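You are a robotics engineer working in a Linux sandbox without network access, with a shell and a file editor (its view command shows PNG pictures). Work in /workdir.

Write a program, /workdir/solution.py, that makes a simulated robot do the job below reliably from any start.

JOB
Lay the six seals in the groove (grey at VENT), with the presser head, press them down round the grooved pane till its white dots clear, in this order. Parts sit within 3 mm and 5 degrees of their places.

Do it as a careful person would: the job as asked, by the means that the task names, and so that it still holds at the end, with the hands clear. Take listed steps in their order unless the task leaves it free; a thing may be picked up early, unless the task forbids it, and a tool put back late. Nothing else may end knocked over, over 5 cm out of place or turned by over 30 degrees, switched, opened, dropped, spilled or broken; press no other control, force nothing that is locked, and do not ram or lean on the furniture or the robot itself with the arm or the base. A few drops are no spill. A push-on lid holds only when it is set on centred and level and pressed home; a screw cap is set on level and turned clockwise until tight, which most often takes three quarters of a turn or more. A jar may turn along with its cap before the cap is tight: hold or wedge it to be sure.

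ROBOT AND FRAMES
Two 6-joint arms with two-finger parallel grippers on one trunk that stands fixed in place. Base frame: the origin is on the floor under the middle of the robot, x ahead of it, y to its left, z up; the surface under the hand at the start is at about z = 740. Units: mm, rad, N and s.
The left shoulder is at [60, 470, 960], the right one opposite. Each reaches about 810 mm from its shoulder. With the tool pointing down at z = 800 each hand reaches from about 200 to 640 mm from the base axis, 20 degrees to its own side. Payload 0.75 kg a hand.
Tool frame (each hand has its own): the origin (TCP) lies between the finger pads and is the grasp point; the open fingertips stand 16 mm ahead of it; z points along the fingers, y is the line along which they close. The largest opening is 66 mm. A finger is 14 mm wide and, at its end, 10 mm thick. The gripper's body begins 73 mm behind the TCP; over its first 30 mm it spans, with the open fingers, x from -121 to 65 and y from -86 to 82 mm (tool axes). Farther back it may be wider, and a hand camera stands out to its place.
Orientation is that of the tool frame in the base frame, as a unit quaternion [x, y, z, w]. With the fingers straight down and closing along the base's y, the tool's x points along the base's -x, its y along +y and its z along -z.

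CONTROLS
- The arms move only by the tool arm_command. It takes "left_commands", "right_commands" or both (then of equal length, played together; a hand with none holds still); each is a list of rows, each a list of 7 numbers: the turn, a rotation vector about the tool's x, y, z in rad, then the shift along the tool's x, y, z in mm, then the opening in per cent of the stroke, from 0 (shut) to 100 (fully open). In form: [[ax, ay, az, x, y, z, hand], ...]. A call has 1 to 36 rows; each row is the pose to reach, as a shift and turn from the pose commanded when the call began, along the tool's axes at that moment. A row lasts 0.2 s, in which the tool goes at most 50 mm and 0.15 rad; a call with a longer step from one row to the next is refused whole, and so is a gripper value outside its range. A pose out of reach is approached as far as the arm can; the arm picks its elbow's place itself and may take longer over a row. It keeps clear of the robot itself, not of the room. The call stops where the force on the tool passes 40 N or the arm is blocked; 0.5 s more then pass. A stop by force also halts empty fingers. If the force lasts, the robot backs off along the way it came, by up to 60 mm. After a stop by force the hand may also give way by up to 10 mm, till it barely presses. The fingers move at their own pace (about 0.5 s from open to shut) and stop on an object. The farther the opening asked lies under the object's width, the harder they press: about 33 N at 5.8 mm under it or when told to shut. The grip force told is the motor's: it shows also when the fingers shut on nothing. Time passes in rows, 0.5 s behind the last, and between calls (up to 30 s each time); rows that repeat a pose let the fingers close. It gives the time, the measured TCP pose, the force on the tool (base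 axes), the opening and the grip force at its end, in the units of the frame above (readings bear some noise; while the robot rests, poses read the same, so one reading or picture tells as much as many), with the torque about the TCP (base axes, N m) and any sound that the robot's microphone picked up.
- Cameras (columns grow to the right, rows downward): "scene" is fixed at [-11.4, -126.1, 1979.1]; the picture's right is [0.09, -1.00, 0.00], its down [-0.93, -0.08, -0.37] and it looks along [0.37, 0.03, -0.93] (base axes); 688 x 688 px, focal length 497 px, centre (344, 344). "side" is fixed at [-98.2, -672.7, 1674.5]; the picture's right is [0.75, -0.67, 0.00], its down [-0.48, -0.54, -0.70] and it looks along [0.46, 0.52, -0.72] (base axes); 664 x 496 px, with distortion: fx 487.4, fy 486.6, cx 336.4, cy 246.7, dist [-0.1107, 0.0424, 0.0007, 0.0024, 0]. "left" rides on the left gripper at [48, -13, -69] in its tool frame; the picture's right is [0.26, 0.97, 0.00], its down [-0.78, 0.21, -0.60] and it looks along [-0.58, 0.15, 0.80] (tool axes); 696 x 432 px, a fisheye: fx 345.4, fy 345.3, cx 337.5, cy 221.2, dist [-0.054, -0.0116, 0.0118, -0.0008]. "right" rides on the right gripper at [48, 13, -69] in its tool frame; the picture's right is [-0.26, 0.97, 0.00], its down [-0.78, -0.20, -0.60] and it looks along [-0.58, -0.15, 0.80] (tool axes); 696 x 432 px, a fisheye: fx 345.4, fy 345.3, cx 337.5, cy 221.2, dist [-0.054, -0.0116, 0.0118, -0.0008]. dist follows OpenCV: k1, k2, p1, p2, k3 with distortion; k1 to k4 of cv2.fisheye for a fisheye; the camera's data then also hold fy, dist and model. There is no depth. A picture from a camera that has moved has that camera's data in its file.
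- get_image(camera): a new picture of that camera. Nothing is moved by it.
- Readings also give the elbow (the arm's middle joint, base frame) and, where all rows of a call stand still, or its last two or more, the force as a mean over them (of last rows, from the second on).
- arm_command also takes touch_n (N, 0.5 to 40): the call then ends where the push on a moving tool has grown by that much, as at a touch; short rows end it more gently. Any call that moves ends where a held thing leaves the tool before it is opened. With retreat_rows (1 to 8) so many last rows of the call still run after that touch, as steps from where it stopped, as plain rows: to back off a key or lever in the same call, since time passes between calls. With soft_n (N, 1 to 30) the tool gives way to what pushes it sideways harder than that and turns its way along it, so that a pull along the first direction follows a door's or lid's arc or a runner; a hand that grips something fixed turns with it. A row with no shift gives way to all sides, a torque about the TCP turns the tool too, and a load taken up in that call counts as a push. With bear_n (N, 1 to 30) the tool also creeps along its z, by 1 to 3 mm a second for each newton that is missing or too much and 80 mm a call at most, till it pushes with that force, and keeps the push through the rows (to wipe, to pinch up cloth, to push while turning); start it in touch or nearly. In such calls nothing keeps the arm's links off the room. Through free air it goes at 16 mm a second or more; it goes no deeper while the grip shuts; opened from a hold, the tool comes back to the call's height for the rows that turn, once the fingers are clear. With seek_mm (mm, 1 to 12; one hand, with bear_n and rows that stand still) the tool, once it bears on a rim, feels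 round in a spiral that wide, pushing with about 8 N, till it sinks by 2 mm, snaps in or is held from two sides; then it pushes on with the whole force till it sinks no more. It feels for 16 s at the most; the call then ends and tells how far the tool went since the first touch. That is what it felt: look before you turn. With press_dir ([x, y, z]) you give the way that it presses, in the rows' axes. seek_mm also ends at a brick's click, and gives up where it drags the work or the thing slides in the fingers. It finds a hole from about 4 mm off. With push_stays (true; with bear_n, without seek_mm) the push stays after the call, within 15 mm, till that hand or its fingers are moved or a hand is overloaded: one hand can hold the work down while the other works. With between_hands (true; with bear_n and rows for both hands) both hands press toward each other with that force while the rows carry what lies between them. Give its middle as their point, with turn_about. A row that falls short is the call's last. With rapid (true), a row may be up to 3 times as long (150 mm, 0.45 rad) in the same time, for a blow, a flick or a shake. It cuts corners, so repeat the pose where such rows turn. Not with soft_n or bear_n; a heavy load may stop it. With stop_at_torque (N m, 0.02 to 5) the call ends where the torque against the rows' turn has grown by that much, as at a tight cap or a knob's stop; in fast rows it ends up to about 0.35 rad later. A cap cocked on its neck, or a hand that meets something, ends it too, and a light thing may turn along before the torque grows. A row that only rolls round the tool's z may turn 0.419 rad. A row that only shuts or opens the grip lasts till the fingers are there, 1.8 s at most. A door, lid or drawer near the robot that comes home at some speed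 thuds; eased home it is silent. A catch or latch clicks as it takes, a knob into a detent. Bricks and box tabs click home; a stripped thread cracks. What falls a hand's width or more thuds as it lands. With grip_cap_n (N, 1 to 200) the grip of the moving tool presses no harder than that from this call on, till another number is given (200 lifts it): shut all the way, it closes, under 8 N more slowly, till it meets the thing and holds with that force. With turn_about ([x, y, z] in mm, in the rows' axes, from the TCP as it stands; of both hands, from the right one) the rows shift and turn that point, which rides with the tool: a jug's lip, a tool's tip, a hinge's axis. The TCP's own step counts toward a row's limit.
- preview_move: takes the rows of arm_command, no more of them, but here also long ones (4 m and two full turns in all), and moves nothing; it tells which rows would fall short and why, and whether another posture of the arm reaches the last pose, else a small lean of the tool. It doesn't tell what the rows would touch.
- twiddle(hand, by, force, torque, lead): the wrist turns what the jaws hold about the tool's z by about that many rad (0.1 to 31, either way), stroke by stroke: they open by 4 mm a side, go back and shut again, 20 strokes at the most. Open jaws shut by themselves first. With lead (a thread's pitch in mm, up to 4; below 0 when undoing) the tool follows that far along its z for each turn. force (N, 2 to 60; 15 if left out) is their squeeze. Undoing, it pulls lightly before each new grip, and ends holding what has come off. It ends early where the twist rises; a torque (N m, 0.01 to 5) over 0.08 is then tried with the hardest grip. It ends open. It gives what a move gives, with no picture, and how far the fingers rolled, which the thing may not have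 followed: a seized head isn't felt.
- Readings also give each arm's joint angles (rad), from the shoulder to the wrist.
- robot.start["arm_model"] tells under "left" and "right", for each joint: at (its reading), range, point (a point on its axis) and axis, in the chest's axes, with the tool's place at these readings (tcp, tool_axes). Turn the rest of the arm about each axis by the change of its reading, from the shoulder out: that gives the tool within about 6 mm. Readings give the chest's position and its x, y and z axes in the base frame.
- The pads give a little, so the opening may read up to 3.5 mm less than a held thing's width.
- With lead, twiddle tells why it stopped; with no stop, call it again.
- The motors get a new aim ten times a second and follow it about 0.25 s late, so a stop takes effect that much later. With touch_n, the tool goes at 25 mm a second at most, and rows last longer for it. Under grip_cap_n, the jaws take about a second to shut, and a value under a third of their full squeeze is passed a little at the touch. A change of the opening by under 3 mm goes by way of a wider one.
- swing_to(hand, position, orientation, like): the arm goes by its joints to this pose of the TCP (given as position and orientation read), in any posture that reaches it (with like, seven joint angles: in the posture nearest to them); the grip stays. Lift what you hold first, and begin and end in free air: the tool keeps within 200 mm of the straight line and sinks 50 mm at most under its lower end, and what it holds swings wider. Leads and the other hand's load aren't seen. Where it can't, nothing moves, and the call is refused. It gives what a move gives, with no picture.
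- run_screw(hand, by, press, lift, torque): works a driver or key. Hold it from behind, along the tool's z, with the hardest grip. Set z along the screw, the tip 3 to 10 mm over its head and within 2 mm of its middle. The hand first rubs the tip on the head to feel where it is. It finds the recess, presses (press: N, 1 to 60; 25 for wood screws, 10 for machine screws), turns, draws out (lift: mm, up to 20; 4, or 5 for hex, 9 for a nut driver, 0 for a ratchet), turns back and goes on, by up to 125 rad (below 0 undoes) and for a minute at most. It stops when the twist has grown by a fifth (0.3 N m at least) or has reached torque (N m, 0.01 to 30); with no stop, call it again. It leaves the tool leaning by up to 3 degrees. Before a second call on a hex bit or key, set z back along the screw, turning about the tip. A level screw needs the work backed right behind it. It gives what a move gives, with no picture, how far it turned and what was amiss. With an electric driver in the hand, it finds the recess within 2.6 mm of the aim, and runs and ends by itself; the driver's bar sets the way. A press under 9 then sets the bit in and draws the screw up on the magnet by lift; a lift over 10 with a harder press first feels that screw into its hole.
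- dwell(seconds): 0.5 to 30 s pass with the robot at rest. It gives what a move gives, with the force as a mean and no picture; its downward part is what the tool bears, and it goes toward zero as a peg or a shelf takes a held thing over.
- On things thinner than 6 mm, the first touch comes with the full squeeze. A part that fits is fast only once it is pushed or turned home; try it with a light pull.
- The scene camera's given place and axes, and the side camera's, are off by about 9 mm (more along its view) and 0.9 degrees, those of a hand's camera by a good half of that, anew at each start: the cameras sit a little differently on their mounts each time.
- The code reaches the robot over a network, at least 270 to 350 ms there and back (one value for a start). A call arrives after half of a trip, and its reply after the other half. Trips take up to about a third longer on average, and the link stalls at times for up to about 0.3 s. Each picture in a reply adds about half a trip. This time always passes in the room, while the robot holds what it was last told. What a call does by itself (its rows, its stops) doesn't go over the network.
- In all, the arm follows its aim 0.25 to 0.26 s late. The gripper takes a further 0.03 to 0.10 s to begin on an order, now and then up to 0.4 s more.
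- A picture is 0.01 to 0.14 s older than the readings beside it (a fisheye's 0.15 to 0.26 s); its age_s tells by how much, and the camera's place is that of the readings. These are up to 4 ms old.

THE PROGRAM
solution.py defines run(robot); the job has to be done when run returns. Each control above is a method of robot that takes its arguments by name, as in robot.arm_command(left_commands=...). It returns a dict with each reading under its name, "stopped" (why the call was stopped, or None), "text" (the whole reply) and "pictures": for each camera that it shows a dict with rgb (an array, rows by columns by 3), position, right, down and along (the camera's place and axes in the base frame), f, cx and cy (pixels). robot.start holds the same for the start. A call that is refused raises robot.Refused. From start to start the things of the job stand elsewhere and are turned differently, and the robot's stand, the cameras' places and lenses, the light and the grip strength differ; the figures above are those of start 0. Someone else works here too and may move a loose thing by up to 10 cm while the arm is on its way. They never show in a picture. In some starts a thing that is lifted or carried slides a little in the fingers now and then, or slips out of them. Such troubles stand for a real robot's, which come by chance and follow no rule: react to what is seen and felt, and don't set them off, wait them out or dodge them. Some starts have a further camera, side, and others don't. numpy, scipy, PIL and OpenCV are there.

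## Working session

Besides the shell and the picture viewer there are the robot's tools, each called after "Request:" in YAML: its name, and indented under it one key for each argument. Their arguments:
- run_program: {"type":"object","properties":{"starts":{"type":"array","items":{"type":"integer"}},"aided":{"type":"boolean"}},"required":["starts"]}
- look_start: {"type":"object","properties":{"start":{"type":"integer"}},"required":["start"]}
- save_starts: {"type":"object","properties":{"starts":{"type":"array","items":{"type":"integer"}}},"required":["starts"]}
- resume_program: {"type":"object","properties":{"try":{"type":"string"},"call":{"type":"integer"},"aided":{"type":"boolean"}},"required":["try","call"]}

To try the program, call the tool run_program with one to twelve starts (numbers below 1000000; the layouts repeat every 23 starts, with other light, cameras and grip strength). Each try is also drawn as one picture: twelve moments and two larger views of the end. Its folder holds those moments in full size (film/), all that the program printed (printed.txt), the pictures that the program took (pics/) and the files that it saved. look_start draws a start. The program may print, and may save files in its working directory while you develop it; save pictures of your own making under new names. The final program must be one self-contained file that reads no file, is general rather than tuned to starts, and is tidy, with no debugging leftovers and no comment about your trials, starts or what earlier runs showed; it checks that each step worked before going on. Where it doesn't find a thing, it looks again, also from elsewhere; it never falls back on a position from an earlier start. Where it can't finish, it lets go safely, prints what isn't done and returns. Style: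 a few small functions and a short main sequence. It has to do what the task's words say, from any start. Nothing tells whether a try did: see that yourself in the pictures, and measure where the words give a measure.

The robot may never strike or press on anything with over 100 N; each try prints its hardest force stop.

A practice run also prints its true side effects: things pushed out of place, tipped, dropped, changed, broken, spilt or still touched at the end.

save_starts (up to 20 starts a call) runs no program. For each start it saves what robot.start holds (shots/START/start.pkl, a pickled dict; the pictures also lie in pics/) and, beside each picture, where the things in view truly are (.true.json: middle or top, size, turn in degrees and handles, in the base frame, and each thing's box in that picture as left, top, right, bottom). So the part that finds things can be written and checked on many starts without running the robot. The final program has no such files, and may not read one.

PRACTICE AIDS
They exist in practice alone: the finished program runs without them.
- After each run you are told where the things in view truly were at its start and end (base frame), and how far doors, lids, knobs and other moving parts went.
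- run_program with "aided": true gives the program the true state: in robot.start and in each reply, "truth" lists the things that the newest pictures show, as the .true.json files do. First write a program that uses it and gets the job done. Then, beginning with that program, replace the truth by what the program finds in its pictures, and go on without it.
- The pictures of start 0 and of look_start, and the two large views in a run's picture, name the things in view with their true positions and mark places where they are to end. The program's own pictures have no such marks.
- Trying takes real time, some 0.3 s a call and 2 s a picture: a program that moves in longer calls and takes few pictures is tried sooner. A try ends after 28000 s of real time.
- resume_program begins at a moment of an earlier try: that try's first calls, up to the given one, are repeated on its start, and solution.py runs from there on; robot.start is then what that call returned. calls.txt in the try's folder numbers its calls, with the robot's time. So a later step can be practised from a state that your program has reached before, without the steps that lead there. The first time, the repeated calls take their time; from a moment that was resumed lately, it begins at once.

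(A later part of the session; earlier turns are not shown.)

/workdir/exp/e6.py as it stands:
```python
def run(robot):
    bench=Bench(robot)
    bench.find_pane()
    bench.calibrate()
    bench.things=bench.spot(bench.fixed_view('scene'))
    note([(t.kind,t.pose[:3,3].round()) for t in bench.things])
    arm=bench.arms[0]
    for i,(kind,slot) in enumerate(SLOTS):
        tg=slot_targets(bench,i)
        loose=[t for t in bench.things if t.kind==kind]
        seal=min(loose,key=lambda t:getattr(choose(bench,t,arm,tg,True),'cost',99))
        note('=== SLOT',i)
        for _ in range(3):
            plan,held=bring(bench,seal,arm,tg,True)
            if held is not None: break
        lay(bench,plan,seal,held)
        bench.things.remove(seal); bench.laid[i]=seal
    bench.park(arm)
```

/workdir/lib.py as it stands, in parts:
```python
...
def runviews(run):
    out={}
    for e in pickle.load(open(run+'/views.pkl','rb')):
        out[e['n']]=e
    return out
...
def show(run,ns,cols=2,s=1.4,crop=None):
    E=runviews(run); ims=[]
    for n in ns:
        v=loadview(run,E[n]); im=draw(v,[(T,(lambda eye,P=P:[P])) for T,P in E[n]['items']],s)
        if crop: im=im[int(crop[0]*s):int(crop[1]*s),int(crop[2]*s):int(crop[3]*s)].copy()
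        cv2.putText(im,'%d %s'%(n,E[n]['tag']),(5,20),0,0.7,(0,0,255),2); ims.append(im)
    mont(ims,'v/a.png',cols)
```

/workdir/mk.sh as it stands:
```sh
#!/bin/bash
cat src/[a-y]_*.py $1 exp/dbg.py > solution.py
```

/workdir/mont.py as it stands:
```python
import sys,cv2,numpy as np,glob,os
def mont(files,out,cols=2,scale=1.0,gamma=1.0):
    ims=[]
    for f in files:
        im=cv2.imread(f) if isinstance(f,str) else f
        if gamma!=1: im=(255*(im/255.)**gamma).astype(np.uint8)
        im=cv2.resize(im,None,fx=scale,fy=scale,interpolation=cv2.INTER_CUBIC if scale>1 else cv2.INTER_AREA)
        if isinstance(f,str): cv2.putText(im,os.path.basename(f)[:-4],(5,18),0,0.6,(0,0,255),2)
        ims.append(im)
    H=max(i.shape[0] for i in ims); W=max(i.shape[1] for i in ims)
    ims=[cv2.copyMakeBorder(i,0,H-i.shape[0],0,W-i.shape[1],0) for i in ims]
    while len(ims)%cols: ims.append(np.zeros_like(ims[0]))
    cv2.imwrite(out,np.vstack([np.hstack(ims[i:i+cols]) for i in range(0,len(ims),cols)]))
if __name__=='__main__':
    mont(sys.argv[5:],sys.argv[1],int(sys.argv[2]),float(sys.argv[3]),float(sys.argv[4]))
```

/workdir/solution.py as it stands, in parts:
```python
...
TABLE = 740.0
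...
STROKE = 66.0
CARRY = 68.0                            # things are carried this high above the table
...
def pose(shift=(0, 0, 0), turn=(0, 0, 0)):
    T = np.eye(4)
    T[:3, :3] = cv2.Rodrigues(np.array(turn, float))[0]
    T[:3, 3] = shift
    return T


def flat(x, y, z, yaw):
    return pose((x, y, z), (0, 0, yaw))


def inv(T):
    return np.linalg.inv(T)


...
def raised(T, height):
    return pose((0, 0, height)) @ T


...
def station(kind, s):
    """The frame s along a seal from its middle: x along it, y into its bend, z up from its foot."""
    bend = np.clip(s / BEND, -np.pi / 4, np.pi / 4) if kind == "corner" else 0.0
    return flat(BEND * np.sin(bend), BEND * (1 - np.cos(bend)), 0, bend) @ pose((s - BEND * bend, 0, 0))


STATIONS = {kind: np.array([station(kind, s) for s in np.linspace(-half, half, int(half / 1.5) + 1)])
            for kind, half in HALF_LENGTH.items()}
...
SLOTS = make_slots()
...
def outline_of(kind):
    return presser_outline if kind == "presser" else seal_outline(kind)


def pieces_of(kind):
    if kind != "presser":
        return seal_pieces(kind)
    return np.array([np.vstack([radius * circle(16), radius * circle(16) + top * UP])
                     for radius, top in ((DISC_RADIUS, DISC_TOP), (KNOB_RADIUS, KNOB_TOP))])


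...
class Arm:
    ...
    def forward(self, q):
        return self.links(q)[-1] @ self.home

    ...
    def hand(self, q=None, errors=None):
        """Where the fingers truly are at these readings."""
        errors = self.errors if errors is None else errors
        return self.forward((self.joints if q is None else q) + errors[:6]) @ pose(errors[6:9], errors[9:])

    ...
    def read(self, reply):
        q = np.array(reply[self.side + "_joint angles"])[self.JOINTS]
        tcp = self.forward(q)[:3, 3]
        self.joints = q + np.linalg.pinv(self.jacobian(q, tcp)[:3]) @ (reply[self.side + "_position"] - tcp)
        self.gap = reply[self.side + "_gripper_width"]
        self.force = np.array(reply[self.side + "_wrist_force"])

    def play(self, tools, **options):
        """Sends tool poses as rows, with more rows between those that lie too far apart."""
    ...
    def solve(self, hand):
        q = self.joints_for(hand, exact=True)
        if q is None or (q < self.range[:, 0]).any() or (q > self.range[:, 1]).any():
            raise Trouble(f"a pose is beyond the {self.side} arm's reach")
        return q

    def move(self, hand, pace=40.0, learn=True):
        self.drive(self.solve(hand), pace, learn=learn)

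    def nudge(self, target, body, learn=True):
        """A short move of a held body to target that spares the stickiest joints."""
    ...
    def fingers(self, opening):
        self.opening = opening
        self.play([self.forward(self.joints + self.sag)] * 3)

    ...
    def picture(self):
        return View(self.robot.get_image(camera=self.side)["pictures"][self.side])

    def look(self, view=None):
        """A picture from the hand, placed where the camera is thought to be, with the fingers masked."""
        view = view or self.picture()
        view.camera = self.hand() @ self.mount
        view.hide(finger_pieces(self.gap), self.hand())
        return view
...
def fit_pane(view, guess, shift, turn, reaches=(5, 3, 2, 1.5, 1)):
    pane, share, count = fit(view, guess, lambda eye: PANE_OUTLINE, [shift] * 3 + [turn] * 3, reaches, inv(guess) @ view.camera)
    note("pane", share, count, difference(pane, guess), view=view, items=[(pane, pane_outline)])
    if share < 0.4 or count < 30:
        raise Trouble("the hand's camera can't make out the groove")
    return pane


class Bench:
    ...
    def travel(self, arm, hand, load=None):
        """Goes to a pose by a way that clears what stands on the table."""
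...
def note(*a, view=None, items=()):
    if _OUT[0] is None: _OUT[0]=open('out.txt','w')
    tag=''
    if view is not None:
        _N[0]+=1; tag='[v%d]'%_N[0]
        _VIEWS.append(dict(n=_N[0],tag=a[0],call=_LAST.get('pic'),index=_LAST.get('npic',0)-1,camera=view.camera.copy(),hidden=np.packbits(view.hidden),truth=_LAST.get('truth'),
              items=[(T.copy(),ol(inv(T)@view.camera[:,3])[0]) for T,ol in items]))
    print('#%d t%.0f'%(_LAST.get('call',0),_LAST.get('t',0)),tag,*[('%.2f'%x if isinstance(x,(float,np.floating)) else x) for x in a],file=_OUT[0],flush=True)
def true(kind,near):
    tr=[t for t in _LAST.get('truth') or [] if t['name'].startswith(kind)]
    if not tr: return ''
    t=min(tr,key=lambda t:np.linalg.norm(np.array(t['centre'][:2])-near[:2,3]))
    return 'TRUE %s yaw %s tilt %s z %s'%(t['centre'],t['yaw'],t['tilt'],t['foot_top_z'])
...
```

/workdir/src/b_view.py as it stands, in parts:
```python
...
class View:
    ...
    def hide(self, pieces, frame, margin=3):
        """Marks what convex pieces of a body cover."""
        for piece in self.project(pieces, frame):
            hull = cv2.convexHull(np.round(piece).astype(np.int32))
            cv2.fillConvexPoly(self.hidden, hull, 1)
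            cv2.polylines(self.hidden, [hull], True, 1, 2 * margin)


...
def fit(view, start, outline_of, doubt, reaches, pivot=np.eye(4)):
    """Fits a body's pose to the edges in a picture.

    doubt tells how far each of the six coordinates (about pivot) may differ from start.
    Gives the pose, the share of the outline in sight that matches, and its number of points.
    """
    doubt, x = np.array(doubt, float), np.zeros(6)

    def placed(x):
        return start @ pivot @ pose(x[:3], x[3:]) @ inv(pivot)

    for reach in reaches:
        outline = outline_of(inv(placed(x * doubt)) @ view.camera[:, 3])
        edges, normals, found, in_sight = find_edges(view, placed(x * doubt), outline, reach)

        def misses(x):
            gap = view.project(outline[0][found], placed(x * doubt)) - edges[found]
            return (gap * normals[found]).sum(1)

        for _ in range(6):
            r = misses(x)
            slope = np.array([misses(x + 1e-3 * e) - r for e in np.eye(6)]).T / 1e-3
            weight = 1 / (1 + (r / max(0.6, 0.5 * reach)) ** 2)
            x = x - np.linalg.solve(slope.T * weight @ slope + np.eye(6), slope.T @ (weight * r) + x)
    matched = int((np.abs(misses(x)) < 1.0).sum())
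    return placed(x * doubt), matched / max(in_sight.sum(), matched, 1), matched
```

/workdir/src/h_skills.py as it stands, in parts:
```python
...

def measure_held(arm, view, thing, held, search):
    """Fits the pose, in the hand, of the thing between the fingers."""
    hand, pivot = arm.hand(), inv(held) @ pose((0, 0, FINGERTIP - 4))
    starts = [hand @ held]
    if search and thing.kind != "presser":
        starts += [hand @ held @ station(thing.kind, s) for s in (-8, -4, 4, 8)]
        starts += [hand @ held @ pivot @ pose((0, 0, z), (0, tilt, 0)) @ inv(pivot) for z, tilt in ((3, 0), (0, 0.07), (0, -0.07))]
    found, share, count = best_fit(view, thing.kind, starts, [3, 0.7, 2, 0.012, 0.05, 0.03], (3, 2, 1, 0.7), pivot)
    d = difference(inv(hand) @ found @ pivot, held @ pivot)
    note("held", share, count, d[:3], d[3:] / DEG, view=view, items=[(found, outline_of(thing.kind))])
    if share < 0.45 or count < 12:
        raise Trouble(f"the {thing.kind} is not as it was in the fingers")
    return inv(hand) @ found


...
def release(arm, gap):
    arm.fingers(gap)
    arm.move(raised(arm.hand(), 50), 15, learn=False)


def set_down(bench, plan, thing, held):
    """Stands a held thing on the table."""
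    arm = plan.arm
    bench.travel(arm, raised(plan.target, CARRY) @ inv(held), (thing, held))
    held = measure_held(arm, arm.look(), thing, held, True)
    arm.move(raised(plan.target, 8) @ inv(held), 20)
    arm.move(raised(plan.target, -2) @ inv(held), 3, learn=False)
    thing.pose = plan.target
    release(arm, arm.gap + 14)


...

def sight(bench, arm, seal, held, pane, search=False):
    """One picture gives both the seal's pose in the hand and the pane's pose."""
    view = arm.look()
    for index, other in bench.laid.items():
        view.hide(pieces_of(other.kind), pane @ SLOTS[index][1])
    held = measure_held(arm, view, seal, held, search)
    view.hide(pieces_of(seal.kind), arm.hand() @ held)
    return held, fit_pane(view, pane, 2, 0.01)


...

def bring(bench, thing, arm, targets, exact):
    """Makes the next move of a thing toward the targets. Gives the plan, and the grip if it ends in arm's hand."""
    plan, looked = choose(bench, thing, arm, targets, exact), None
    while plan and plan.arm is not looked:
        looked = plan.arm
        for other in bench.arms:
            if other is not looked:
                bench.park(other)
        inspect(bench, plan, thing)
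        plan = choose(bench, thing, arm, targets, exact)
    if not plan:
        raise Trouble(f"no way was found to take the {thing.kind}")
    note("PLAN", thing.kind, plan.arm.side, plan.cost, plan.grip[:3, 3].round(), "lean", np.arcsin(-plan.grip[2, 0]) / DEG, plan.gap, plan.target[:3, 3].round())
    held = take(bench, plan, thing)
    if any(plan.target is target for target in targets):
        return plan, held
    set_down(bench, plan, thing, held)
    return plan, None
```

```bash
cd /workdir; grep -E "TRIAL|SLOT|PLAN|STOP|SOUND|gripped" runs/012_start14/out.txt | cut -c1-200
```

```text
#33 t97  === SLOT 0
#36 t111  PLAN corner left 0.00 [-0.  0. 24.] lean 0.00 36 [517. 465. 766.]
#42 t121  gripped 11.60 [-0.05  1.75 -0.21]
#55 t145  TRIAL 0 hover [[-2.5, 1.4, 8.3], [-1.8, 1.0, 8.1], [-1.2, 0.1, 8.3]] [-9. -0.  2.] 
#57 t146  TRIAL 0 down [[-2.1, 0.0, 1.5], [-2.3, -0.0, 1.3], [-2.2, 0.1, 0.8]] [4. 1. 7.] TRUE [508.0, 442.0, 776.0] yaw -47.0 tilt 2 z [765.0, 786.0]
#60 t151  TRIAL 0 pushed [[0.2, -0.6, 0.1], [-0.2, -0.4, -0.5], [-0.4, -0.0, -1.3]] [ 1. -0.  5.] TRUE [507.0, 444.0, 775.0] yaw -46.0 tilt 3 z [765.0, 785.0]
#69 t162  TRIAL 1 hover [[2.5, -1.2, 7.6], [2.1, -0.4, 8.0], [1.9, 0.6, 8.4]] [-4.  1.  3.] 
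#71 t163  TRIAL 1 down [[2.1, -2.4, 2.1], [0.7, -1.5, 2.1], [-0.0, 0.3, 1.8]] [-4. -0. 11.] TRUE [507.0, 445.0, 776.0] yaw -44.0 tilt 1 z [768.0, 785.0]
#74 t168  TRIAL 1 pushed [[0.7, -0.4, -0.8], [0.6, -0.2, -0.6], [0.5, 0.2, -0.7]] [-7.  2.  8.] TRUE [506.0, 444.0, 774.0] yaw -45.0 tilt 0 z [766.0, 782.0]
#84 t180  TRIAL 2 hover [[2.1, -1.5, 8.6], [1.6, -0.3, 8.0], [1.6, 1.0, 7.8]] [ 2. -0. -2.] 
#86 t181  TRIAL 2 down [[1.7, -0.9, 0.5], [1.4, -0.0, -0.1], [1.6, 0.8, -0.2]] [-2.  1.  8.] TRUE [506.0, 445.0, 774.0] yaw -44.0 tilt 1 z [765.0, 783.0]
#89 t186  TRIAL 2 pushed [[1.0, 0.2, 0.0], [1.1, -0.1, -0.5], [0.8, -0.4, -0.6]] [-4.  0.  8.] TRUE [506.0, 444.0, 774.0] yaw -45.0 tilt 0 z [766.0, 782.0]
#95 t193  TRIAL 3 hover [[-2.7, 1.2, 7.6], [-2.1, 1.0, 7.6], [-1.4, 0.3, 7.8]] [-10.   1.   2.] 
#97 t195  TRIAL 3 down [[-2.0, -0.9, 2.1], [-2.8, -0.6, 1.9], [-2.9, 0.1, 1.7]] [-4.  0. 10.] TRUE [509.0, 442.0, 776.0] yaw -48.0 tilt 2 z [766.0, 786.0]
#100 t200  TRIAL 3 pushed [[-0.1, -1.2, 1.0], [-0.9, -0.7, 0.4], [-1.1, 0.3, -0.8]] [ 3. -2.  5.] TRUE [508.0, 443.0, 775.0] yaw -47.0 tilt 3 z [765.0, 786.0]
#107 t208  TRIAL 4 hover [[2.0, -0.1, 9.8], [2.2, 0.1, 8.4], [2.1, 0.1, 7.9]] [ 9.  0. -1.] 
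#109 t209  TRIAL 4 down [[1.3, -1.3, 2.2], [0.8, -0.2, 0.8], [0.9, 0.9, 0.1]] [1. 1. 5.] TRUE [506.0, 444.0, 775.0] yaw -44.0 tilt 2 z [765.0, 784.0]
#112 t214  TRIAL 4 pushed [[0.2, -0.6, 1.2], [-0.1, -0.3, 0.0], [-0.2, 0.2, -0.5]] [-2.  1.  8.] TRUE [507.0, 444.0, 774.0] yaw -45.0 tilt 0 z [766.0, 782.0]
#118 t221  TRIAL 5 hover [[1.8, -0.3, 8.9], [1.9, 0.2, 8.6], [1.9, 0.5, 8.6]] [-10.  -0.   3.] 
#120 t223  TRIAL 5 down [[1.8, -0.5, 0.2], [1.9, 0.1, -0.1], [1.9, 0.6, -0.0]] [-5.  1.  6.] TRUE [506.0, 444.0, 774.0] yaw -45.0 tilt 1 z [766.0, 782.0]
#123 t228  TRIAL 5 pushed [[1.2, -0.3, -0.8], [0.9, -0.7, -0.7], [0.2, -0.6, -0.4]] [-10.   1.   8.] TRUE [507.0, 444.0, 774.0] yaw -45.0 tilt 0 z [766.0, 782.0]
#132 t238  TRIAL 6 hover [[-2.7, 1.1, 6.7], [-2.4, 0.5, 6.5], [-2.0, -0.2, 6.6]] [-12.   0.   1.] 
#134 t240  TRIAL 6 down [[-2.2, 0.1, 2.2], [-2.6, -0.3, 2.0], [-2.7, -0.3, 1.9]] [-2. -1.  9.] TRUE [508.0, 442.0, 776.0] yaw -48.0 tilt 2 z [767.0, 786.0]
#137 t245  TRIAL 6 pushed [[-0.3, -1.1, 1.0], [-1.0, -0.6, 0.2], [-1.1, 0.3, -0.8]] [-5. -1.  5.] TRUE [508.0, 443.0, 775.0] yaw -47.0 tilt 3 z [765.0, 786.0]
#146 t255  TRIAL 7 hover [[-1.8, 0.6, 9.8], [-1.9, -0.2, 8.7], [-2.1, -0.8, 8.8]] [-5.  0.  3.] 
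#148 t256  TRIAL 7 down [[-1.6, -1.7, 3.9], [-3.3, -2.0, 2.8], [-4.5, -1.0, 2.2]] [ 3. -0. 12.] TRUE [509.0, 443.0, 777.0] yaw -47.0 tilt 1 z [769.0, 786.0]
#151 t261  TRIAL 7 pushed [[-0.8, -0.7, 1.9], [-1.2, -0.2, 0.7], [-1.1, 0.4, -0.7]] [2. 0. 3.] TRUE [507.0, 443.0, 775.0] yaw -46.0 tilt 2 z [765.0, 786.0]
#154 t266  TRIAL 7 pushed [[1.0, 0.1, 1.0], [1.0, -0.0, -0.6], [0.9, -0.2, -2.0]] [ 4. -1.  4.] TRUE [506.0, 444.0, 774.0] yaw -45.0 tilt 0 z [766.0, 782.0]
#163 t277  TRIAL 8 hover [[0.5, -1.0, 7.9], [-0.1, -0.5, 7.6], [-0.2, 0.3, 7.5]] [ 9. -1. -6.] 
#165 t278  TRIAL 8 down [[0.4, -0.3, -0.1], [0.4, 0.1, -0.3], [0.6, 0.5, -0.1]] [-4.  1.  7.] TRUE [507.0, 444.0, 774.0] yaw -45.0 tilt 0 z [766.0, 782.0]
#168 t283  TRIAL 8 pushed [[0.3, -0.5, -0.5], [0.1, -0.1, -0.5], [0.2, 0.3, -0.1]] [-2.  1.  8.] TRUE [507.0, 444.0, 774.0] yaw -46.0 tilt 0 z [766.0, 782.0]
#170 t287  === SLOT 1
#173 t295  PLAN corner left 0.00 [-0.  0. 24.] lean 0.00 36 [517. 216. 766.]
#181 t307  gripped 11.80 [-0.16 -0.47  0.91]
#191 t323  TRIAL 0 hover [[-0.4, 1.4, 8.1], [0.1, 0.4, 8.3], [0.0, -0.9, 8.7]] [ 1. -1.  4.] 
#193 t324  TRIAL 0 down [[-0.0, 1.3, 2.2], [0.3, -0.3, 2.4], [-0.5, -1.7, 2.6]] [-5.  1.  6.] TRUE [507.0, 217.0, 777.0] yaw -137.0 tilt 1 z [769.0, 785.0]
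#196 t329  TRIAL 0 pushed [[0.4, -0.1, -1.4], [0.3, -0.1, -0.8], [0.2, -0.1, -0.6]] [ 5. -3.  5.] TRUE [506.0, 218.0, 774.0] yaw -136.0 tilt 0 z [766.0, 782.0]
#198 t334  === SLOT 4
#203 t349  PLAN straight right 3.32 [-0.  0. 24.] lean 0.00 36 [291.   3. 740.]
#212 t363  gripped 11.20 [-0.03  0.66  0.3 ]
#224 t396  PLAN straight left 0.32 [-8.  0. 24.] lean 0.00 36 [537. 340. 766.]
#231 t406  gripped 10.70 [-0.96 -1.01 -0.39]
#243 t424  TRIAL 0 hover [[-2.0, -0.0, 9.4], [-2.0, 0.0, 8.6], [-2.0, 0.1, 7.7]] [-4.  0. -0.] 
#245 t425  TRIAL 0 down [[-2.5, -1.1, 4.2], [-2.5, -1.3, 3.6], [-2.5, -1.5, 2.9]] [-4.  3. 14.] TRUE [539.0, 328.0, 777.0] yaw 90.0 tilt 1 z [768.0, 786.0]
#248 t430  TRIAL 0 pushed [[-2.0, -0.3, 3.8], [-2.0, -0.7, 2.7], [-2.0, -1.0, 1.7]] [-1. -2. 10.] TRUE [539.0, 329.0, 776.0] yaw 90.0 tilt 2 z [766.0, 786.0]
#251 t435  TRIAL 0 pushed [[-0.8, 0.7, 1.3], [-0.8, 0.4, 0.1], [-0.9, 0.1, -1.2]] [ 2. -3.  6.] TRUE [538.0, 330.0, 774.0] yaw 90.0 tilt 1 z [766.0, 782.0]
#259 t445  TRIAL 1 hover [[2.1, -0.5, 8.3], [2.1, -0.2, 7.3], [2.1, 0.2, 6.4]] [ 9. -2. -8.] 
#261 t446  TRIAL 1 down [[2.1, -1.0, 6.6], [2.0, -0.7, 5.6], [2.0, -0.4, 4.7]] [ 0.  1. 16.] TRUE [538.0, 333.0, 776.0] yaw 90.0 tilt 2 z [766.0, 786.0]
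#264 t451  TRIAL 1 pushed [[0.8, -1.1, 4.0], [0.8, -1.4, 3.5], [0.8, -1.6, 2.9]] [ 1.  2. 11.] TRUE [539.0, 332.0, 774.0] yaw 90.0 tilt 0 z [766.0, 781.0]
#267 t456  TRIAL 1 pushed [[0.3, -0.9, 4.0], [0.3, -1.1, 3.4], [0.3, -1.2, 2.7]] [ 4.  3. 11.] TRUE [539.0, 331.0, 774.0] yaw 90.0 tilt 0 z [766.0, 781.0]
#279 t470  TRIAL 2 hover [[-1.1, -2.1, 9.8], [-1.1, -1.9, 9.1], [-1.1, -1.7, 8.5]] [ 4. -0. -0.] 
#281 t471  TRIAL 2 down [[-1.3, -2.3, 9.0], [-1.3, -2.2, 8.4], [-1.3, -2.1, 7.8]] [-3.  2. 18.] TRUE [539.0, 333.0, 776.0] yaw 89.0 tilt 2 z [766.0, 786.0]
#284 t476  TRIAL 2 pushed [[-1.6, -1.7, 8.4], [-1.6, -2.0, 7.5], [-1.6, -2.4, 6.7]] [ 4. -1. 14.] TRUE [539.0, 332.0, 776.0] yaw 89.0 tilt 2 z [766.0, 786.0]
#287 t481  TRIAL 2 pushed [[-1.2, -1.2, 8.6], [-1.2, -1.2, 7.6], [-1.2, -1.2, 6.5]] [10. -2. 10.] TRUE [538.0, 333.0, 776.0] yaw 90.0 tilt 3 z [766.0, 786.0]
#290 t486  TRIAL 2 pushed [[-0.4, -0.7, 9.2], [-0.5, -0.7, 7.8], [-0.5, -0.8, 6.3]] [12. -4.  9.] TRUE [538.0, 334.0, 776.0] yaw 90.0 tilt 4 z [766.0, 786.0]
#302 t500  TRIAL 3 hover [[-2.3, -1.6, 10.2], [-2.3, -1.5, 10.4], [-2.3, -1.5, 10.6]] [ 5. -1. 17.] 
#304 t502  TRIAL 3 down [[-2.4, -2.0, 8.9], [-2.4, -1.8, 8.9], [-2.4, -1.7, 9.0]] [ 3. -0. 24.] TRUE [538.0, 329.0, 776.0] yaw 89.0 tilt 2 z [766.0, 785.0]
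#307 t507  TRIAL 3 pushed [[-1.5, -2.1, 6.5], [-1.5, -1.6, 6.1], [-1.5, -1.0, 5.7]] [ 3. -1. 15.] TRUE [538.0, 330.0, 774.0] yaw 90.0 tilt 1 z [766.0, 782.0]
#310 t512  TRIAL 3 pushed [[-1.3, -1.5, 6.8], [-1.3, -1.4, 6.1], [-1.3, -1.3, 5.4]] [ 8. -4. 11.] TRUE [538.0, 330.0, 774.0] yaw 90.0 tilt 2 z [766.0, 782.0]
#313 t516  TRIAL 3 pushed [[-0.1, -1.0, 7.2], [-0.1, -1.1, 6.3], [-0.1, -1.2, 5.3]] [18. -7.  8.] TRUE [538.0, 331.0, 774.0] yaw 90.0 tilt 3 z [766.0, 782.0]
#325 t531  TRIAL 4 hover [[-1.0, -1.2, 11.2], [-1.0, -1.5, 10.5], [-1.0, -1.9, 9.7]] [ 1.  1. 17.] 
#327 t533  TRIAL 4 down [[-1.8, -3.1, 7.8], [-1.8, -2.7, 7.1], [-1.8, -2.3, 6.5]] [-3.  4. 25.] TRUE [539.0, 331.0, 774.0] yaw 90.0 tilt 1 z [766.0, 782.0]
#330 t538  TRIAL 4 pushed [[-1.6, -2.2, 8.3], [-1.6, -2.2, 7.0], [-1.6, -2.1, 5.8]] [-6.  4. 18.] TRUE [539.0, 331.0, 774.0] yaw 89.0 tilt 0 z [766.0, 782.0]
#333 t543  TRIAL 4 pushed [[-1.5, -1.8, 8.9], [-1.6, -1.9, 7.2], [-1.6, -2.0, 5.6]] [10. -3. 16.] TRUE [538.0, 331.0, 774.0] yaw 89.0 tilt 2 z [766.0, 782.0]
#336 t548  TRIAL 4 pushed [[-1.3, -1.4, 9.5], [-1.3, -1.3, 7.5], [-1.4, -1.2, 5.6]] [13. -5.  9.] TRUE [538.0, 331.0, 774.0] yaw 90.0 tilt 3 z [766.0, 782.0]
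#346 t560  TRIAL 5 hover [[-2.3, 0.6, 8.8], [-2.3, 0.5, 9.4], [-2.3, 0.4, 10.0]] [-11.   5.   6.] 
#348 t561  TRIAL 5 down [[-1.9, -0.6, 6.7], [-1.9, -0.6, 7.1], [-1.9, -0.6, 7.5]] [-13.   4.  17.] TRUE [538.0, 329.0, 777.0] yaw 88.0 tilt 1 z [768.0, 785.0]
#351 t566  TRIAL 5 pushed [[-1.4, -2.7, 4.0], [-1.4, -2.0, 4.1], [-1.4, -1.3, 4.2]] [-5. -1. 11.] TRUE [539.0, 330.0, 774.0] yaw 90.0 tilt 0 z [766.0, 782.0]
#354 t571  TRIAL 5 pushed [[-1.3, -1.8, 4.5], [-1.3, -1.6, 4.1], [-1.3, -1.3, 3.6]] [ 0. -3.  9.] TRUE [539.0, 330.0, 774.0] yaw 89.0 tilt 1 z [766.0, 782.0]
#357 t576  TRIAL 5 pushed [[-0.1, -1.1, 4.8], [-0.1, -0.8, 4.1], [-0.1, -0.6, 3.5]] [11. -6.  7.] TRUE [538.0, 331.0, 774.0] yaw 90.0 tilt 1 z [766.0, 782.0]
#369 t591  TRIAL 6 hover [[0.8, -3.6, 14.3], [0.8, -3.2, 12.7], [0.8, -2.7, 11.2]] [ 0. -1. 15.] 
#371 t593  TRIAL 6 down [[0.6, -4.3, 12.4], [0.5, -4.5, 11.0], [0.5, -4.6, 9.7]] [-6.  1. 27.] TRUE [540.0, 334.0, 779.0] yaw 88.0 tilt 6 z [765.0, 793.0]
#374 t598  TRIAL 6 pushed [[0.2, -3.6, 12.4], [0.1, -4.0, 11.1], [0.1, -4.4, 9.8]] [ 6. -2. 24.] TRUE [540.0, 334.0, 779.0] yaw 88.0 tilt 6 z [765.0, 792.0]
#377 t603  TRIAL 6 pushed [[0.2, -2.7, 12.4], [0.2, -2.4, 10.9], [0.2, -2.1, 9.3]] [ 6.  0. 20.] TRUE [538.0, 334.0, 778.0] yaw 90.0 tilt 6 z [765.0, 791.0]
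#380 t608  TRIAL 6 pushed [[0.2, -1.4, 12.3], [0.2, -1.0, 10.5], [0.2, -0.7, 8.8]] [20. -2. 15.] TRUE [537.0, 334.0, 778.0] yaw 91.0 tilt 5 z [765.0, 790.0]
#392 t622  TRIAL 7 hover [[-0.1, -0.5, 7.7], [-0.1, -0.6, 8.7], [-0.1, -0.7, 9.6]] [ 1. -3.  4.] 
#394 t624  TRIAL 7 down [[0.5, -2.8, 4.5], [0.5, -2.2, 5.2], [0.4, -1.7, 6.0]] [-2. -2. 18.] TRUE [539.0, 332.0, 775.0] yaw 89.0 tilt 1 z [766.0, 784.0]
#397 t629  TRIAL 7 pushed [[0.3, -2.2, 4.2], [0.3, -1.9, 4.6], [0.3, -1.5, 5.1]] [10. -6. 16.] TRUE [539.0, 332.0, 774.0] yaw 89.0 tilt 1 z [766.0, 782.0]
#400 t634  TRIAL 7 pushed [[0.4, -1.8, 5.0], [0.4, -1.5, 5.0], [0.4, -1.2, 5.1]] [ 8. -4. 10.] TRUE [538.0, 332.0, 774.0] yaw 90.0 tilt 1 z [766.0, 783.0]
#403 t638  TRIAL 7 pushed [[0.4, -1.2, 5.1], [0.4, -1.0, 5.1], [0.4, -0.8, 5.2]] [15. -5. 11.] TRUE [538.0, 332.0, 774.0] yaw 90.0 tilt 2 z [766.0, 783.0]
#415 t653  TRIAL 8 hover [[-0.3, -2.2, 14.6], [-0.4, -2.6, 13.5], [-0.4, -3.0, 12.5]] [-8.  4. 19.] 
#417 t656  TRIAL 8 down [[-0.6, -4.4, 11.8], [-0.6, -4.0, 10.9], [-0.6, -3.7, 10.1]] [-9.  3. 30.] TRUE [540.0, 334.0, 776.0] yaw 89.0 tilt 3 z [766.0, 786.0]
#420 t661  TRIAL 8 pushed [[-1.3, -3.3, 11.9], [-1.3, -3.3, 10.8], [-1.3, -3.4, 9.8]] [ 5. -1. 26.] TRUE [539.0, 333.0, 776.0] yaw 89.0 tilt 2 z [766.0, 786.0]
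#423 t666  TRIAL 8 pushed [[-0.7, -2.2, 12.4], [-0.8, -2.3, 11.0], [-0.8, -2.4, 9.6]] [13. -5. 22.] TRUE [538.0, 334.0, 776.0] yaw 90.0 tilt 3 z [766.0, 786.0]
#425 t669  STOP stopped in row 4 (left hand): the force on the tool passed its limit at 40 N (the readings are from after the stop); the commanded pose is now the measured one
```

```bash
cd /workdir && export OMP_NUM_THREADS=1 OPENBLAS_NUM_THREADS=1 && awk '/SLOT 4/,0' runs/012_start14/out.txt | grep -E "held|pane" | cut -c1-150; sed -n '/^#166/,/^#171/p' runs/012_start14/out.txt | cut -c1-200; python3 -c "
from lib import *
E=runviews('runs/012_start14')
for n,e in E.items():
    if n>28: print(n,e['tag'],[ (t['centre'],t['yaw']) for t in e['truth'] if t['name'].startswith('corner') and t['centre'][2]>760])
" | head -30
```

```text
#215 t368 [v41] held 1.00 51 [-0.32  0.13  0.51] [ 0.04 -0.05  0.17]
#234 t413 [v44] held 1.00 41 [-0.45 -0.43  0.93] [-0.16 -1.53  0.74]
#234 t413 [v45] pane 0.98 82 [ 1.47  1.11 -1.43 -0.    0.   -0.  ]
#237 t417 [v46] held 1.00 42 [-0.01  0.05  0.18] [-0.04  2.38 -0.47]
#237 t417 [v47] pane 0.98 63 [-0.19  0.97 -0.77 -0.    0.    0.  ]
#255 t439 [v48] held 1.00 41 [-0.45 -0.74 -3.16] [ 0.39  2.05 -0.75]
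#255 t439 [v49] pane 0.98 57 [-0.05  0.03  0.03  0.    0.    0.  ]
#271 t460 [v50] held 1.00 41 [ 2.6  -0.86 -4.86] [ 0.45  3.15 -0.68]
#271 t460 [v51] pane 0.95 54 [-0.05 -0.13  0.29 -0.   -0.   -0.  ]
#294 t490 [v52] held 0.87 39 [-2.71 -0.25 -2.71] [ 0.21 -1.24  0.17]
#294 t490 [v53] pane 0.94 63 [-0.03  0.06  0.   -0.    0.    0.  ]
#317 t521 [v54] held 0.77 37 [ 0.81  0.13 -1.62] [ 0.34  3.5  -1.36]
#317 t521 [v55] pane 0.94 49 [-0.07  0.14 -0.11  0.    0.   -0.  ]
#340 t552 [v56] held 0.97 39 [-0.82  0.76  3.01] [-0.15 -2.17  0.76]
#340 t552 [v57] pane 0.91 50 [-0.15 -0.29  0.42  0.    0.    0.  ]
#361 t580 [v58] held 0.98 45 [ 1.03 -0.93 -3.62] [ 0.4   5.89 -0.52]
#361 t580 [v59] pane 0.96 53 [-0.35  0.39 -0.06  0.    0.   -0.  ]
#384 t612 [v60] held 1.00 42 [-1.41  0.79  2.89] [-0.18 -5.96  0.47]
#384 t612 [v61] pane 0.83 44 [ 0.42 -0.39  0.09  0.   -0.    0.  ]
#407 t643 [v62] held 0.82 37 [ 1.19 -1.37 -5.66] [ 0.29  7.12 -0.67]
#407 t643 [v63] pane 0.94 48 [ 0.13  0.27 -0.15 -0.   -0.   -0.  ]
    wiggle(arm,(pane@slot)[:3,3],4.5,0.02,12)
29 held [([508.0, 442.0, 790.0], -47.0)]
30 pane [([508.0, 442.0, 790.0], -47.0)]
31 held [([506.0, 443.0, 790.0], -46.0)]
32 pane [([506.0, 443.0, 790.0], -46.0)]
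33 measure [([507.0, 444.0, 774.0], -46.0)]
34 measure [([507.0, 444.0, 774.0], -46.0)]
35 held [([506.0, 221.0, 819.0], -137.0), ([507.0, 444.0, 774.0], -46.0)]
36 pane [([506.0, 221.0, 819.0], -137.0), ([507.0, 444.0, 774.0], -46.0)]
37 held [([507.0, 218.0, 792.0], -136.0), ([507.0, 444.0, 774.0], -46.0)]
38 pane [([507.0, 218.0, 792.0], -136.0), ([507.0, 444.0, 774.0], -46.0)]
39 measure [([506.0, 218.0, 774.0], -136.0), ([507.0, 444.0, 774.0], -46.0)]
40 measure [([506.0, 218.0, 774.0], -136.0), ([507.0, 444.0, 774.0], -46.0)]
41 held [([506.0, 218.0, 774.0], -136.0), ([507.0, 444.0, 774.0], -46.0)]
42 measure [([506.0, 218.0, 774.0], -136.0), ([507.0, 444.0, 774.0], -46.0)]
43 measure [([506.0, 218.0, 774.0], -136.0), ([507.0, 444.0, 774.0], -46.0)]
44 held [([506.0, 218.0, 774.0], -136.0), ([507.0, 444.0, 774.0], -46.0)]
45 pane [([506.0, 218.0, 774.0], -136.0), ([507.0, 444.0, 774.0], -46.0)]
46 held [([506.0, 218.0, 774.0], -136.0), ([507.0, 444.0, 774.0], -46.0)]
47 pane [([506.0, 218.0, 774.0], -136.0), ([507.0, 444.0, 774.0], -46.0)]
48 held [([506.0, 217.0, 774.0], -136.0), ([507.0, 444.0, 774.0], -46.0)]
49 pane [([506.0, 217.0, 774.0], -136.0), ([507.0, 444.0, 774.0], -46.0)]
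50 held [([506.0, 217.0, 774.0], -136.0), ([507.0, 444.0, 774.0], -45.0)]
51 pane [([506.0, 217.0, 774.0], -136.0), ([507.0, 444.0, 774.0], -45.0)]
52 held [([506.0, 217.0, 774.0], -136.0), ([506.0, 445.0, 774.0], -45.0)]
53 pane [([506.0, 217.0, 774.0], -136.0), ([506.0, 445.0, 774.0], -45.0)]
54 held [([506.0, 217.0, 774.0], -136.0), ([506.0, 445.0, 774.0], -45.0)]
55 pane [([506.0, 217.0, 774.0], -136.0), ([506.0, 445.0, 774.0], -45.0)]
56 held [([506.0, 217.0, 774.0], -136.0), ([506.0, 445.0, 774.0], -45.0)]
57 pane [([506.0, 217.0, 774.0], -136.0), ([506.0, 445.0, 774.0], -45.0)]
58 held [([506.0, 217.0, 774.0], -136.0), ([506.0, 445.0, 774.0], -45.0)]
```

```bash
cd /workdir && export OMP_NUM_THREADS=1 OPENBLAS_NUM_THREADS=1 && python3 -c "
from lib import *
E=runviews('runs/012_start14')
for n,e in E.items():
    if n>57: print(n,e['tag'],[ (t['centre'],t['yaw']) for t in e['truth'] if t['name'].startswith('corner') and t['centre'][2]>760])
show('runs/012_start14',[46,48,50,52,58,62],3,1.5,(0,432,130,550))
"
```

```text
58 held [([506.0, 217.0, 774.0], -136.0), ([506.0, 445.0, 774.0], -45.0)]
59 pane [([506.0, 217.0, 774.0], -136.0), ([506.0, 445.0, 774.0], -45.0)]
60 held [([506.0, 217.0, 774.0], -136.0), ([502.0, 441.0, 778.0], -34.0)]
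61 pane [([506.0, 217.0, 774.0], -136.0), ([502.0, 441.0, 778.0], -34.0)]
62 held [([506.0, 217.0, 774.0], -136.0), ([502.0, 441.0, 778.0], -34.0)]
63 pane [([506.0, 217.0, 774.0], -136.0), ([502.0, 441.0, 778.0], -34.0)]
```

View /workdir/v/a.png

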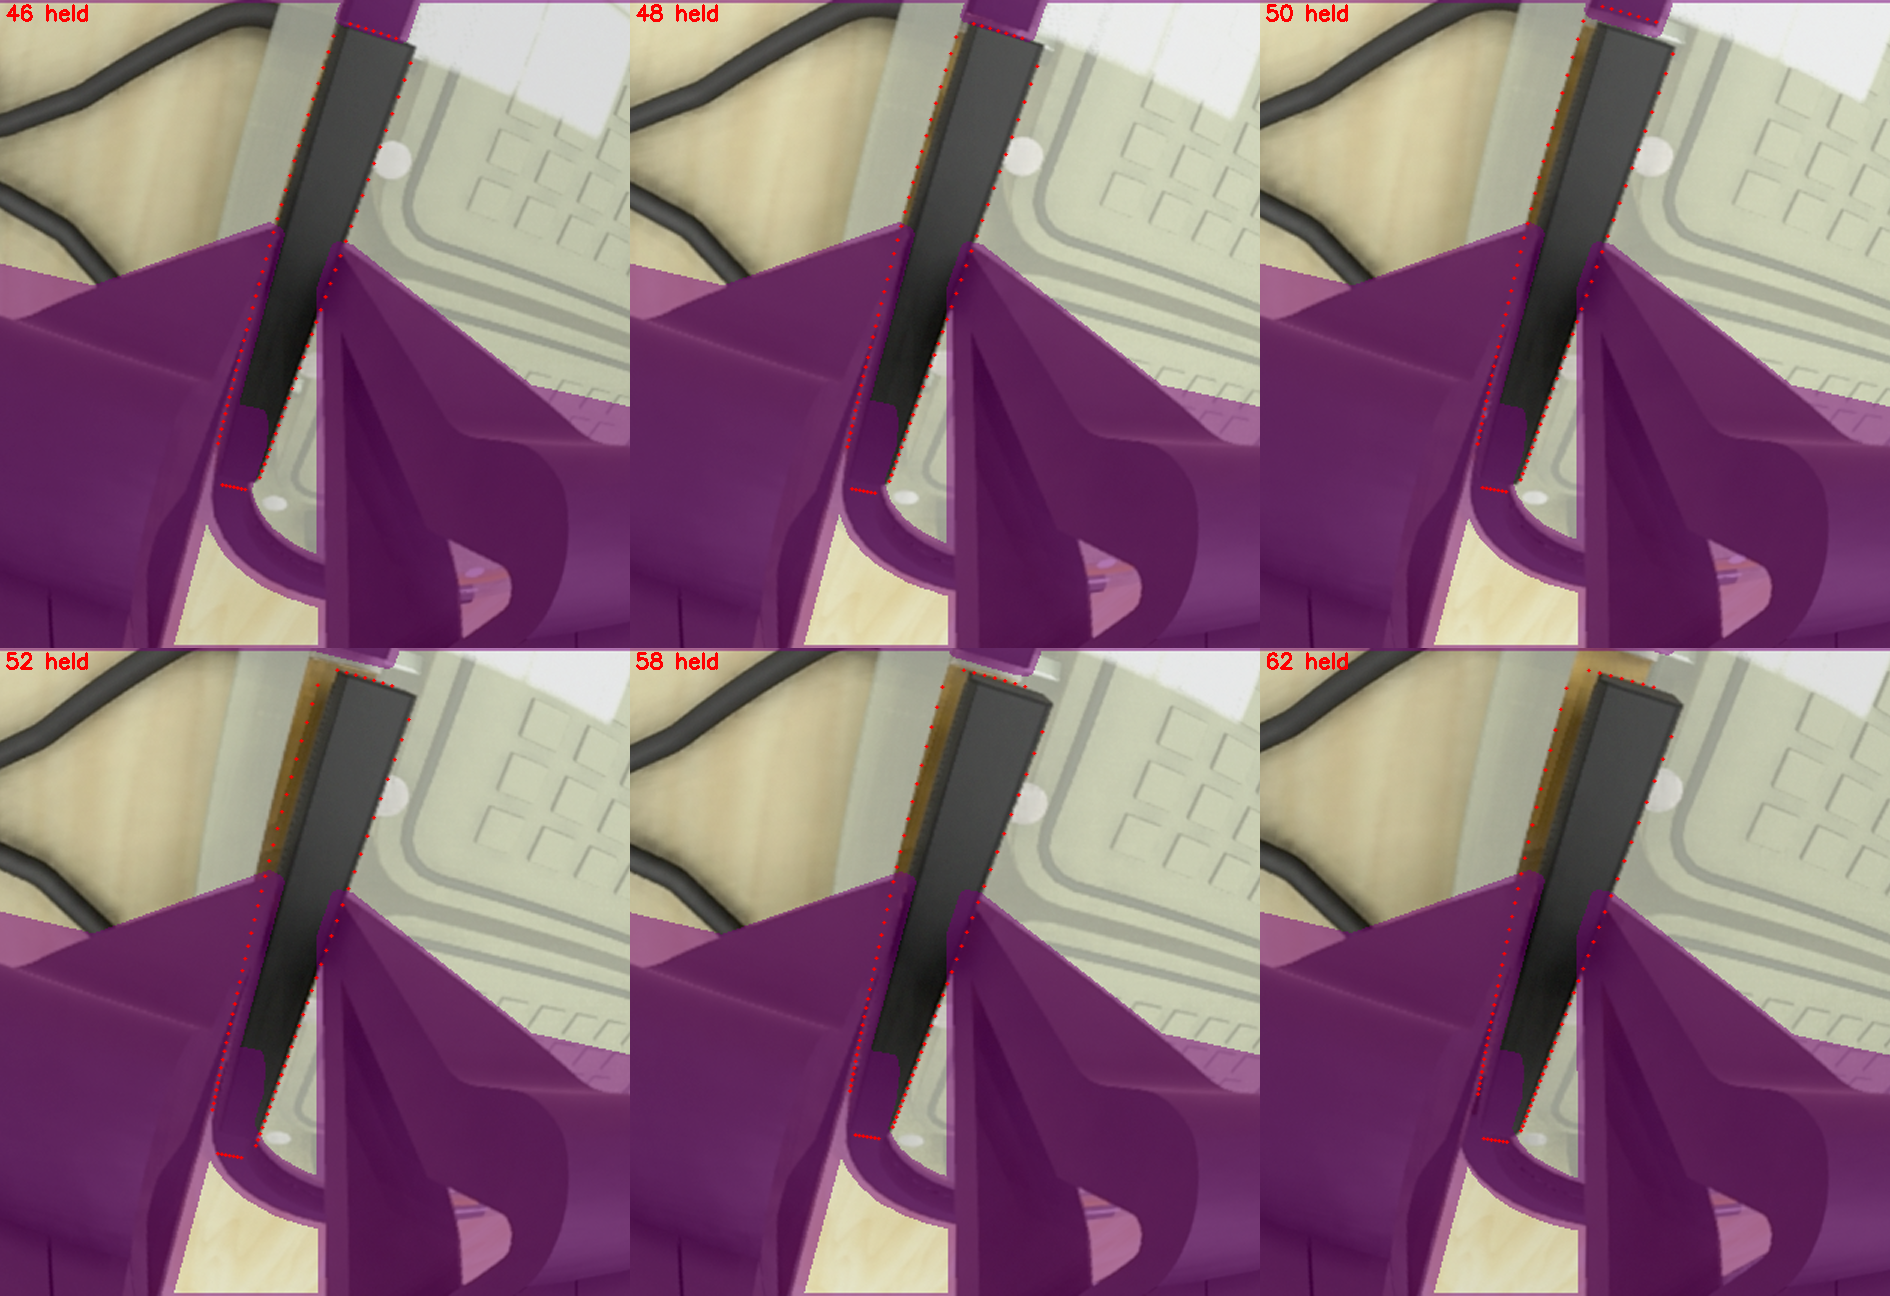

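```bash
cd /workdir && python3 - <<'E'
s=open('src/b_view.py').read()
s=s.replace('''    doubt tells how far each of the six coordinates (about pivot) may differ from start.
''','''    doubt tells how far each of the six coordinates (about pivot) may differ from start.
    A seventh one allows for blur, which shifts all edges outward or inward alike.
''')
s=s.replace("doubt, x = np.array(doubt, float), np.zeros(6)","doubt, x = np.r_[doubt, 0.5], np.zeros(7)")
s=s.replace("pose(x[:3], x[3:]) @ inv(pivot)","pose(x[:3], x[3:6]) @ inv(pivot)")
s=s.replace("return (gap * normals[found]).sum(1)","return (gap * normals[found]).sum(1) + x[6] * doubt[6]")
s=s.replace("for e in np.eye(6)]","for e in np.eye(7)]").replace("slope + np.eye(6), slope.T","slope + np.eye(7), slope.T")
open('src/b_view.py','w').write(s)

s=open('src/h_skills.py').read()
s=s.replace("def measure_held(arm, view, thing, held, search):","def measure_held(arm, view, thing, held):")
s=s.replace('    if search and thing.kind != "presser":','    if thing.kind != "presser":')
s=s.replace("[3, 0.7, 2, 0.012, 0.05, 0.03]","[3, 0.5, 1.2, 0.008, 0.03, 0.03]")
s=s.replace("measure_held(arm, arm.look(), thing, held, True)","measure_held(arm, arm.look(), thing, held)")
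a=s.index('def sight(bench'); b=s.index('def bring(')
s=s[:a]+'''def hide_laid(bench, view, pane):
    for index, other in bench.laid.items():
        view.hide(pieces_of(other.kind), pane @ SLOTS[index][1])


def sight(bench, arm, seal, held, pane):
    """One picture gives both the seal's pose in the hand and the pane's pose."""
    view = arm.look()
    held = measure_held(arm, view, seal, held)
    hide_laid(bench, view, pane)
    view.hide(pieces_of(seal.kind), arm.hand() @ held)
    return held, fit_pane(view, pane, 2, 0.01)


def offsets(kind, seal, place):
    """How far points along a seal lie from their places: along, across and above."""
    frames = STATIONS[kind][::6]
    return (inv(place @ frames) @ seal @ frames)[:, :3, 3]


def steer(arm, seal, held, target):
    for _ in range(5):
        arm.nudge(target, held)
        if (np.abs(offsets(seal.kind, arm.hand() @ held, target)).max(0) < [0.7, 1.0, 2]).all():
            break


def rub_in(arm, seal, held, place):
    """Presses lightly and works the seal to and fro, so that its foot finds the groove between the dividers."""
    toward = -np.sign(offsets(seal.kind, arm.hand() @ held, place)[:, 0].mean())
    tool, rows = arm.forward(arm.solve(raised(place, -3.5) @ inv(held)) + arm.sag + arm.FRICTION * [0, 1, 0, 0, 0, 0]), np.arange(1, 23)
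    size = np.interp(rows, [0, 15, 22], [1, 1, 0])
    ways = np.sin(rows[:, None] * [0.6, 1.15, 1.7]) * [8 * toward, 4, 0.02] * size[:, None]
    arm.play([place @ station(seal.kind, along) @ flat(0, across, 0, yaw) @ inv(place) @ tool for along, across, yaw in ways])


def lay(bench, plan, seal, grasp):
    arm, slot = plan.arm, inv(bench.pane) @ plan.target
    beside = flat(*-28 * np.sign(slot[:3, 1] @ slot[:3, 3]) * slot[:2, 1], 0, 0) @ slot
    bench.travel(arm, raised(bench.pane @ beside, TABLE + CARRY - plan.target[2, 3]) @ inv(grasp), (seal, grasp))
    held, pane = sight(bench, arm, seal, grasp, bench.pane)

    def rep(tag, pic=False):
        if pic: arm.picture()
        off = offsets(seal.kind, arm.hand() @ held, pane @ slot)
        note("OFF", tag, off[[0, len(off) // 2, -1]].round(1).tolist(), arm.force.round(), true(seal.kind, arm.hand() @ held) if pic else '')
        return off
    for attempt in range(3):
        arm.move(raised(pane @ beside, 24) @ inv(held), 10)
        held, pane = sight(bench, arm, seal, grasp, pane)
        arm.move(raised(pane @ slot, 24) @ inv(held), 10)
        for height in (19, 8):
            steer(arm, seal, held, raised(pane @ slot, height))
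            rep(height)
        arm.nudge(raised(pane @ slot, -1), held, learn=False)
        rep("down", True)
        rub_in(arm, seal, held, pane @ slot)
        off = rep("rubbed", True)
        if (np.abs(off).max(0) < [2.2, 2.2, 4]).all():
            break
        arm.move(raised(arm.hand(), 26), 8, learn=False)
    seal.pose = plan.target
    release(arm, 24)
    arm.fingers(STROKE)
    view = arm.look()
    found, share, count = fit(view, pane @ slot, outline_of(seal.kind), [2, 2, 2, 0.02, 0.02, 0.03], (3, 2, 1, 0.7))
    hide_laid(bench, view, pane)
    view.hide(pieces_of(seal.kind), found)
    pane = fit_pane(view, pane, 2, 0.01)
    off = offsets(seal.kind, found, pane @ slot)
    note("OFF after", share, count, off[[0, len(off) // 2, -1]].round(1).tolist(), true(seal.kind, found), view=view, items=[(found, outline_of(seal.kind))])


'''+s[b:]
open('src/h_skills.py','w').write(s)
s=open('exp/e6.py').read()
s+='''    pickle.dump(dict(pane=bench.pane,things=[(t.kind,t.pose) for t in bench.things],ground=bench.ground,allowed=bench.allowed,arms=[dict(side=a.side,errors=a.errors,mount=a.mount,told_mount=a.told_mount,sag=a.sag,aim=a.aim,opening=a.opening) for a in bench.arms]),open('state.pkl','wb'))
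'''
open('exp/e6.py','w').write(s)
E
./mk.sh exp/e6.py; python3 -m py_compile solution.py
```

```text
(no output)
```

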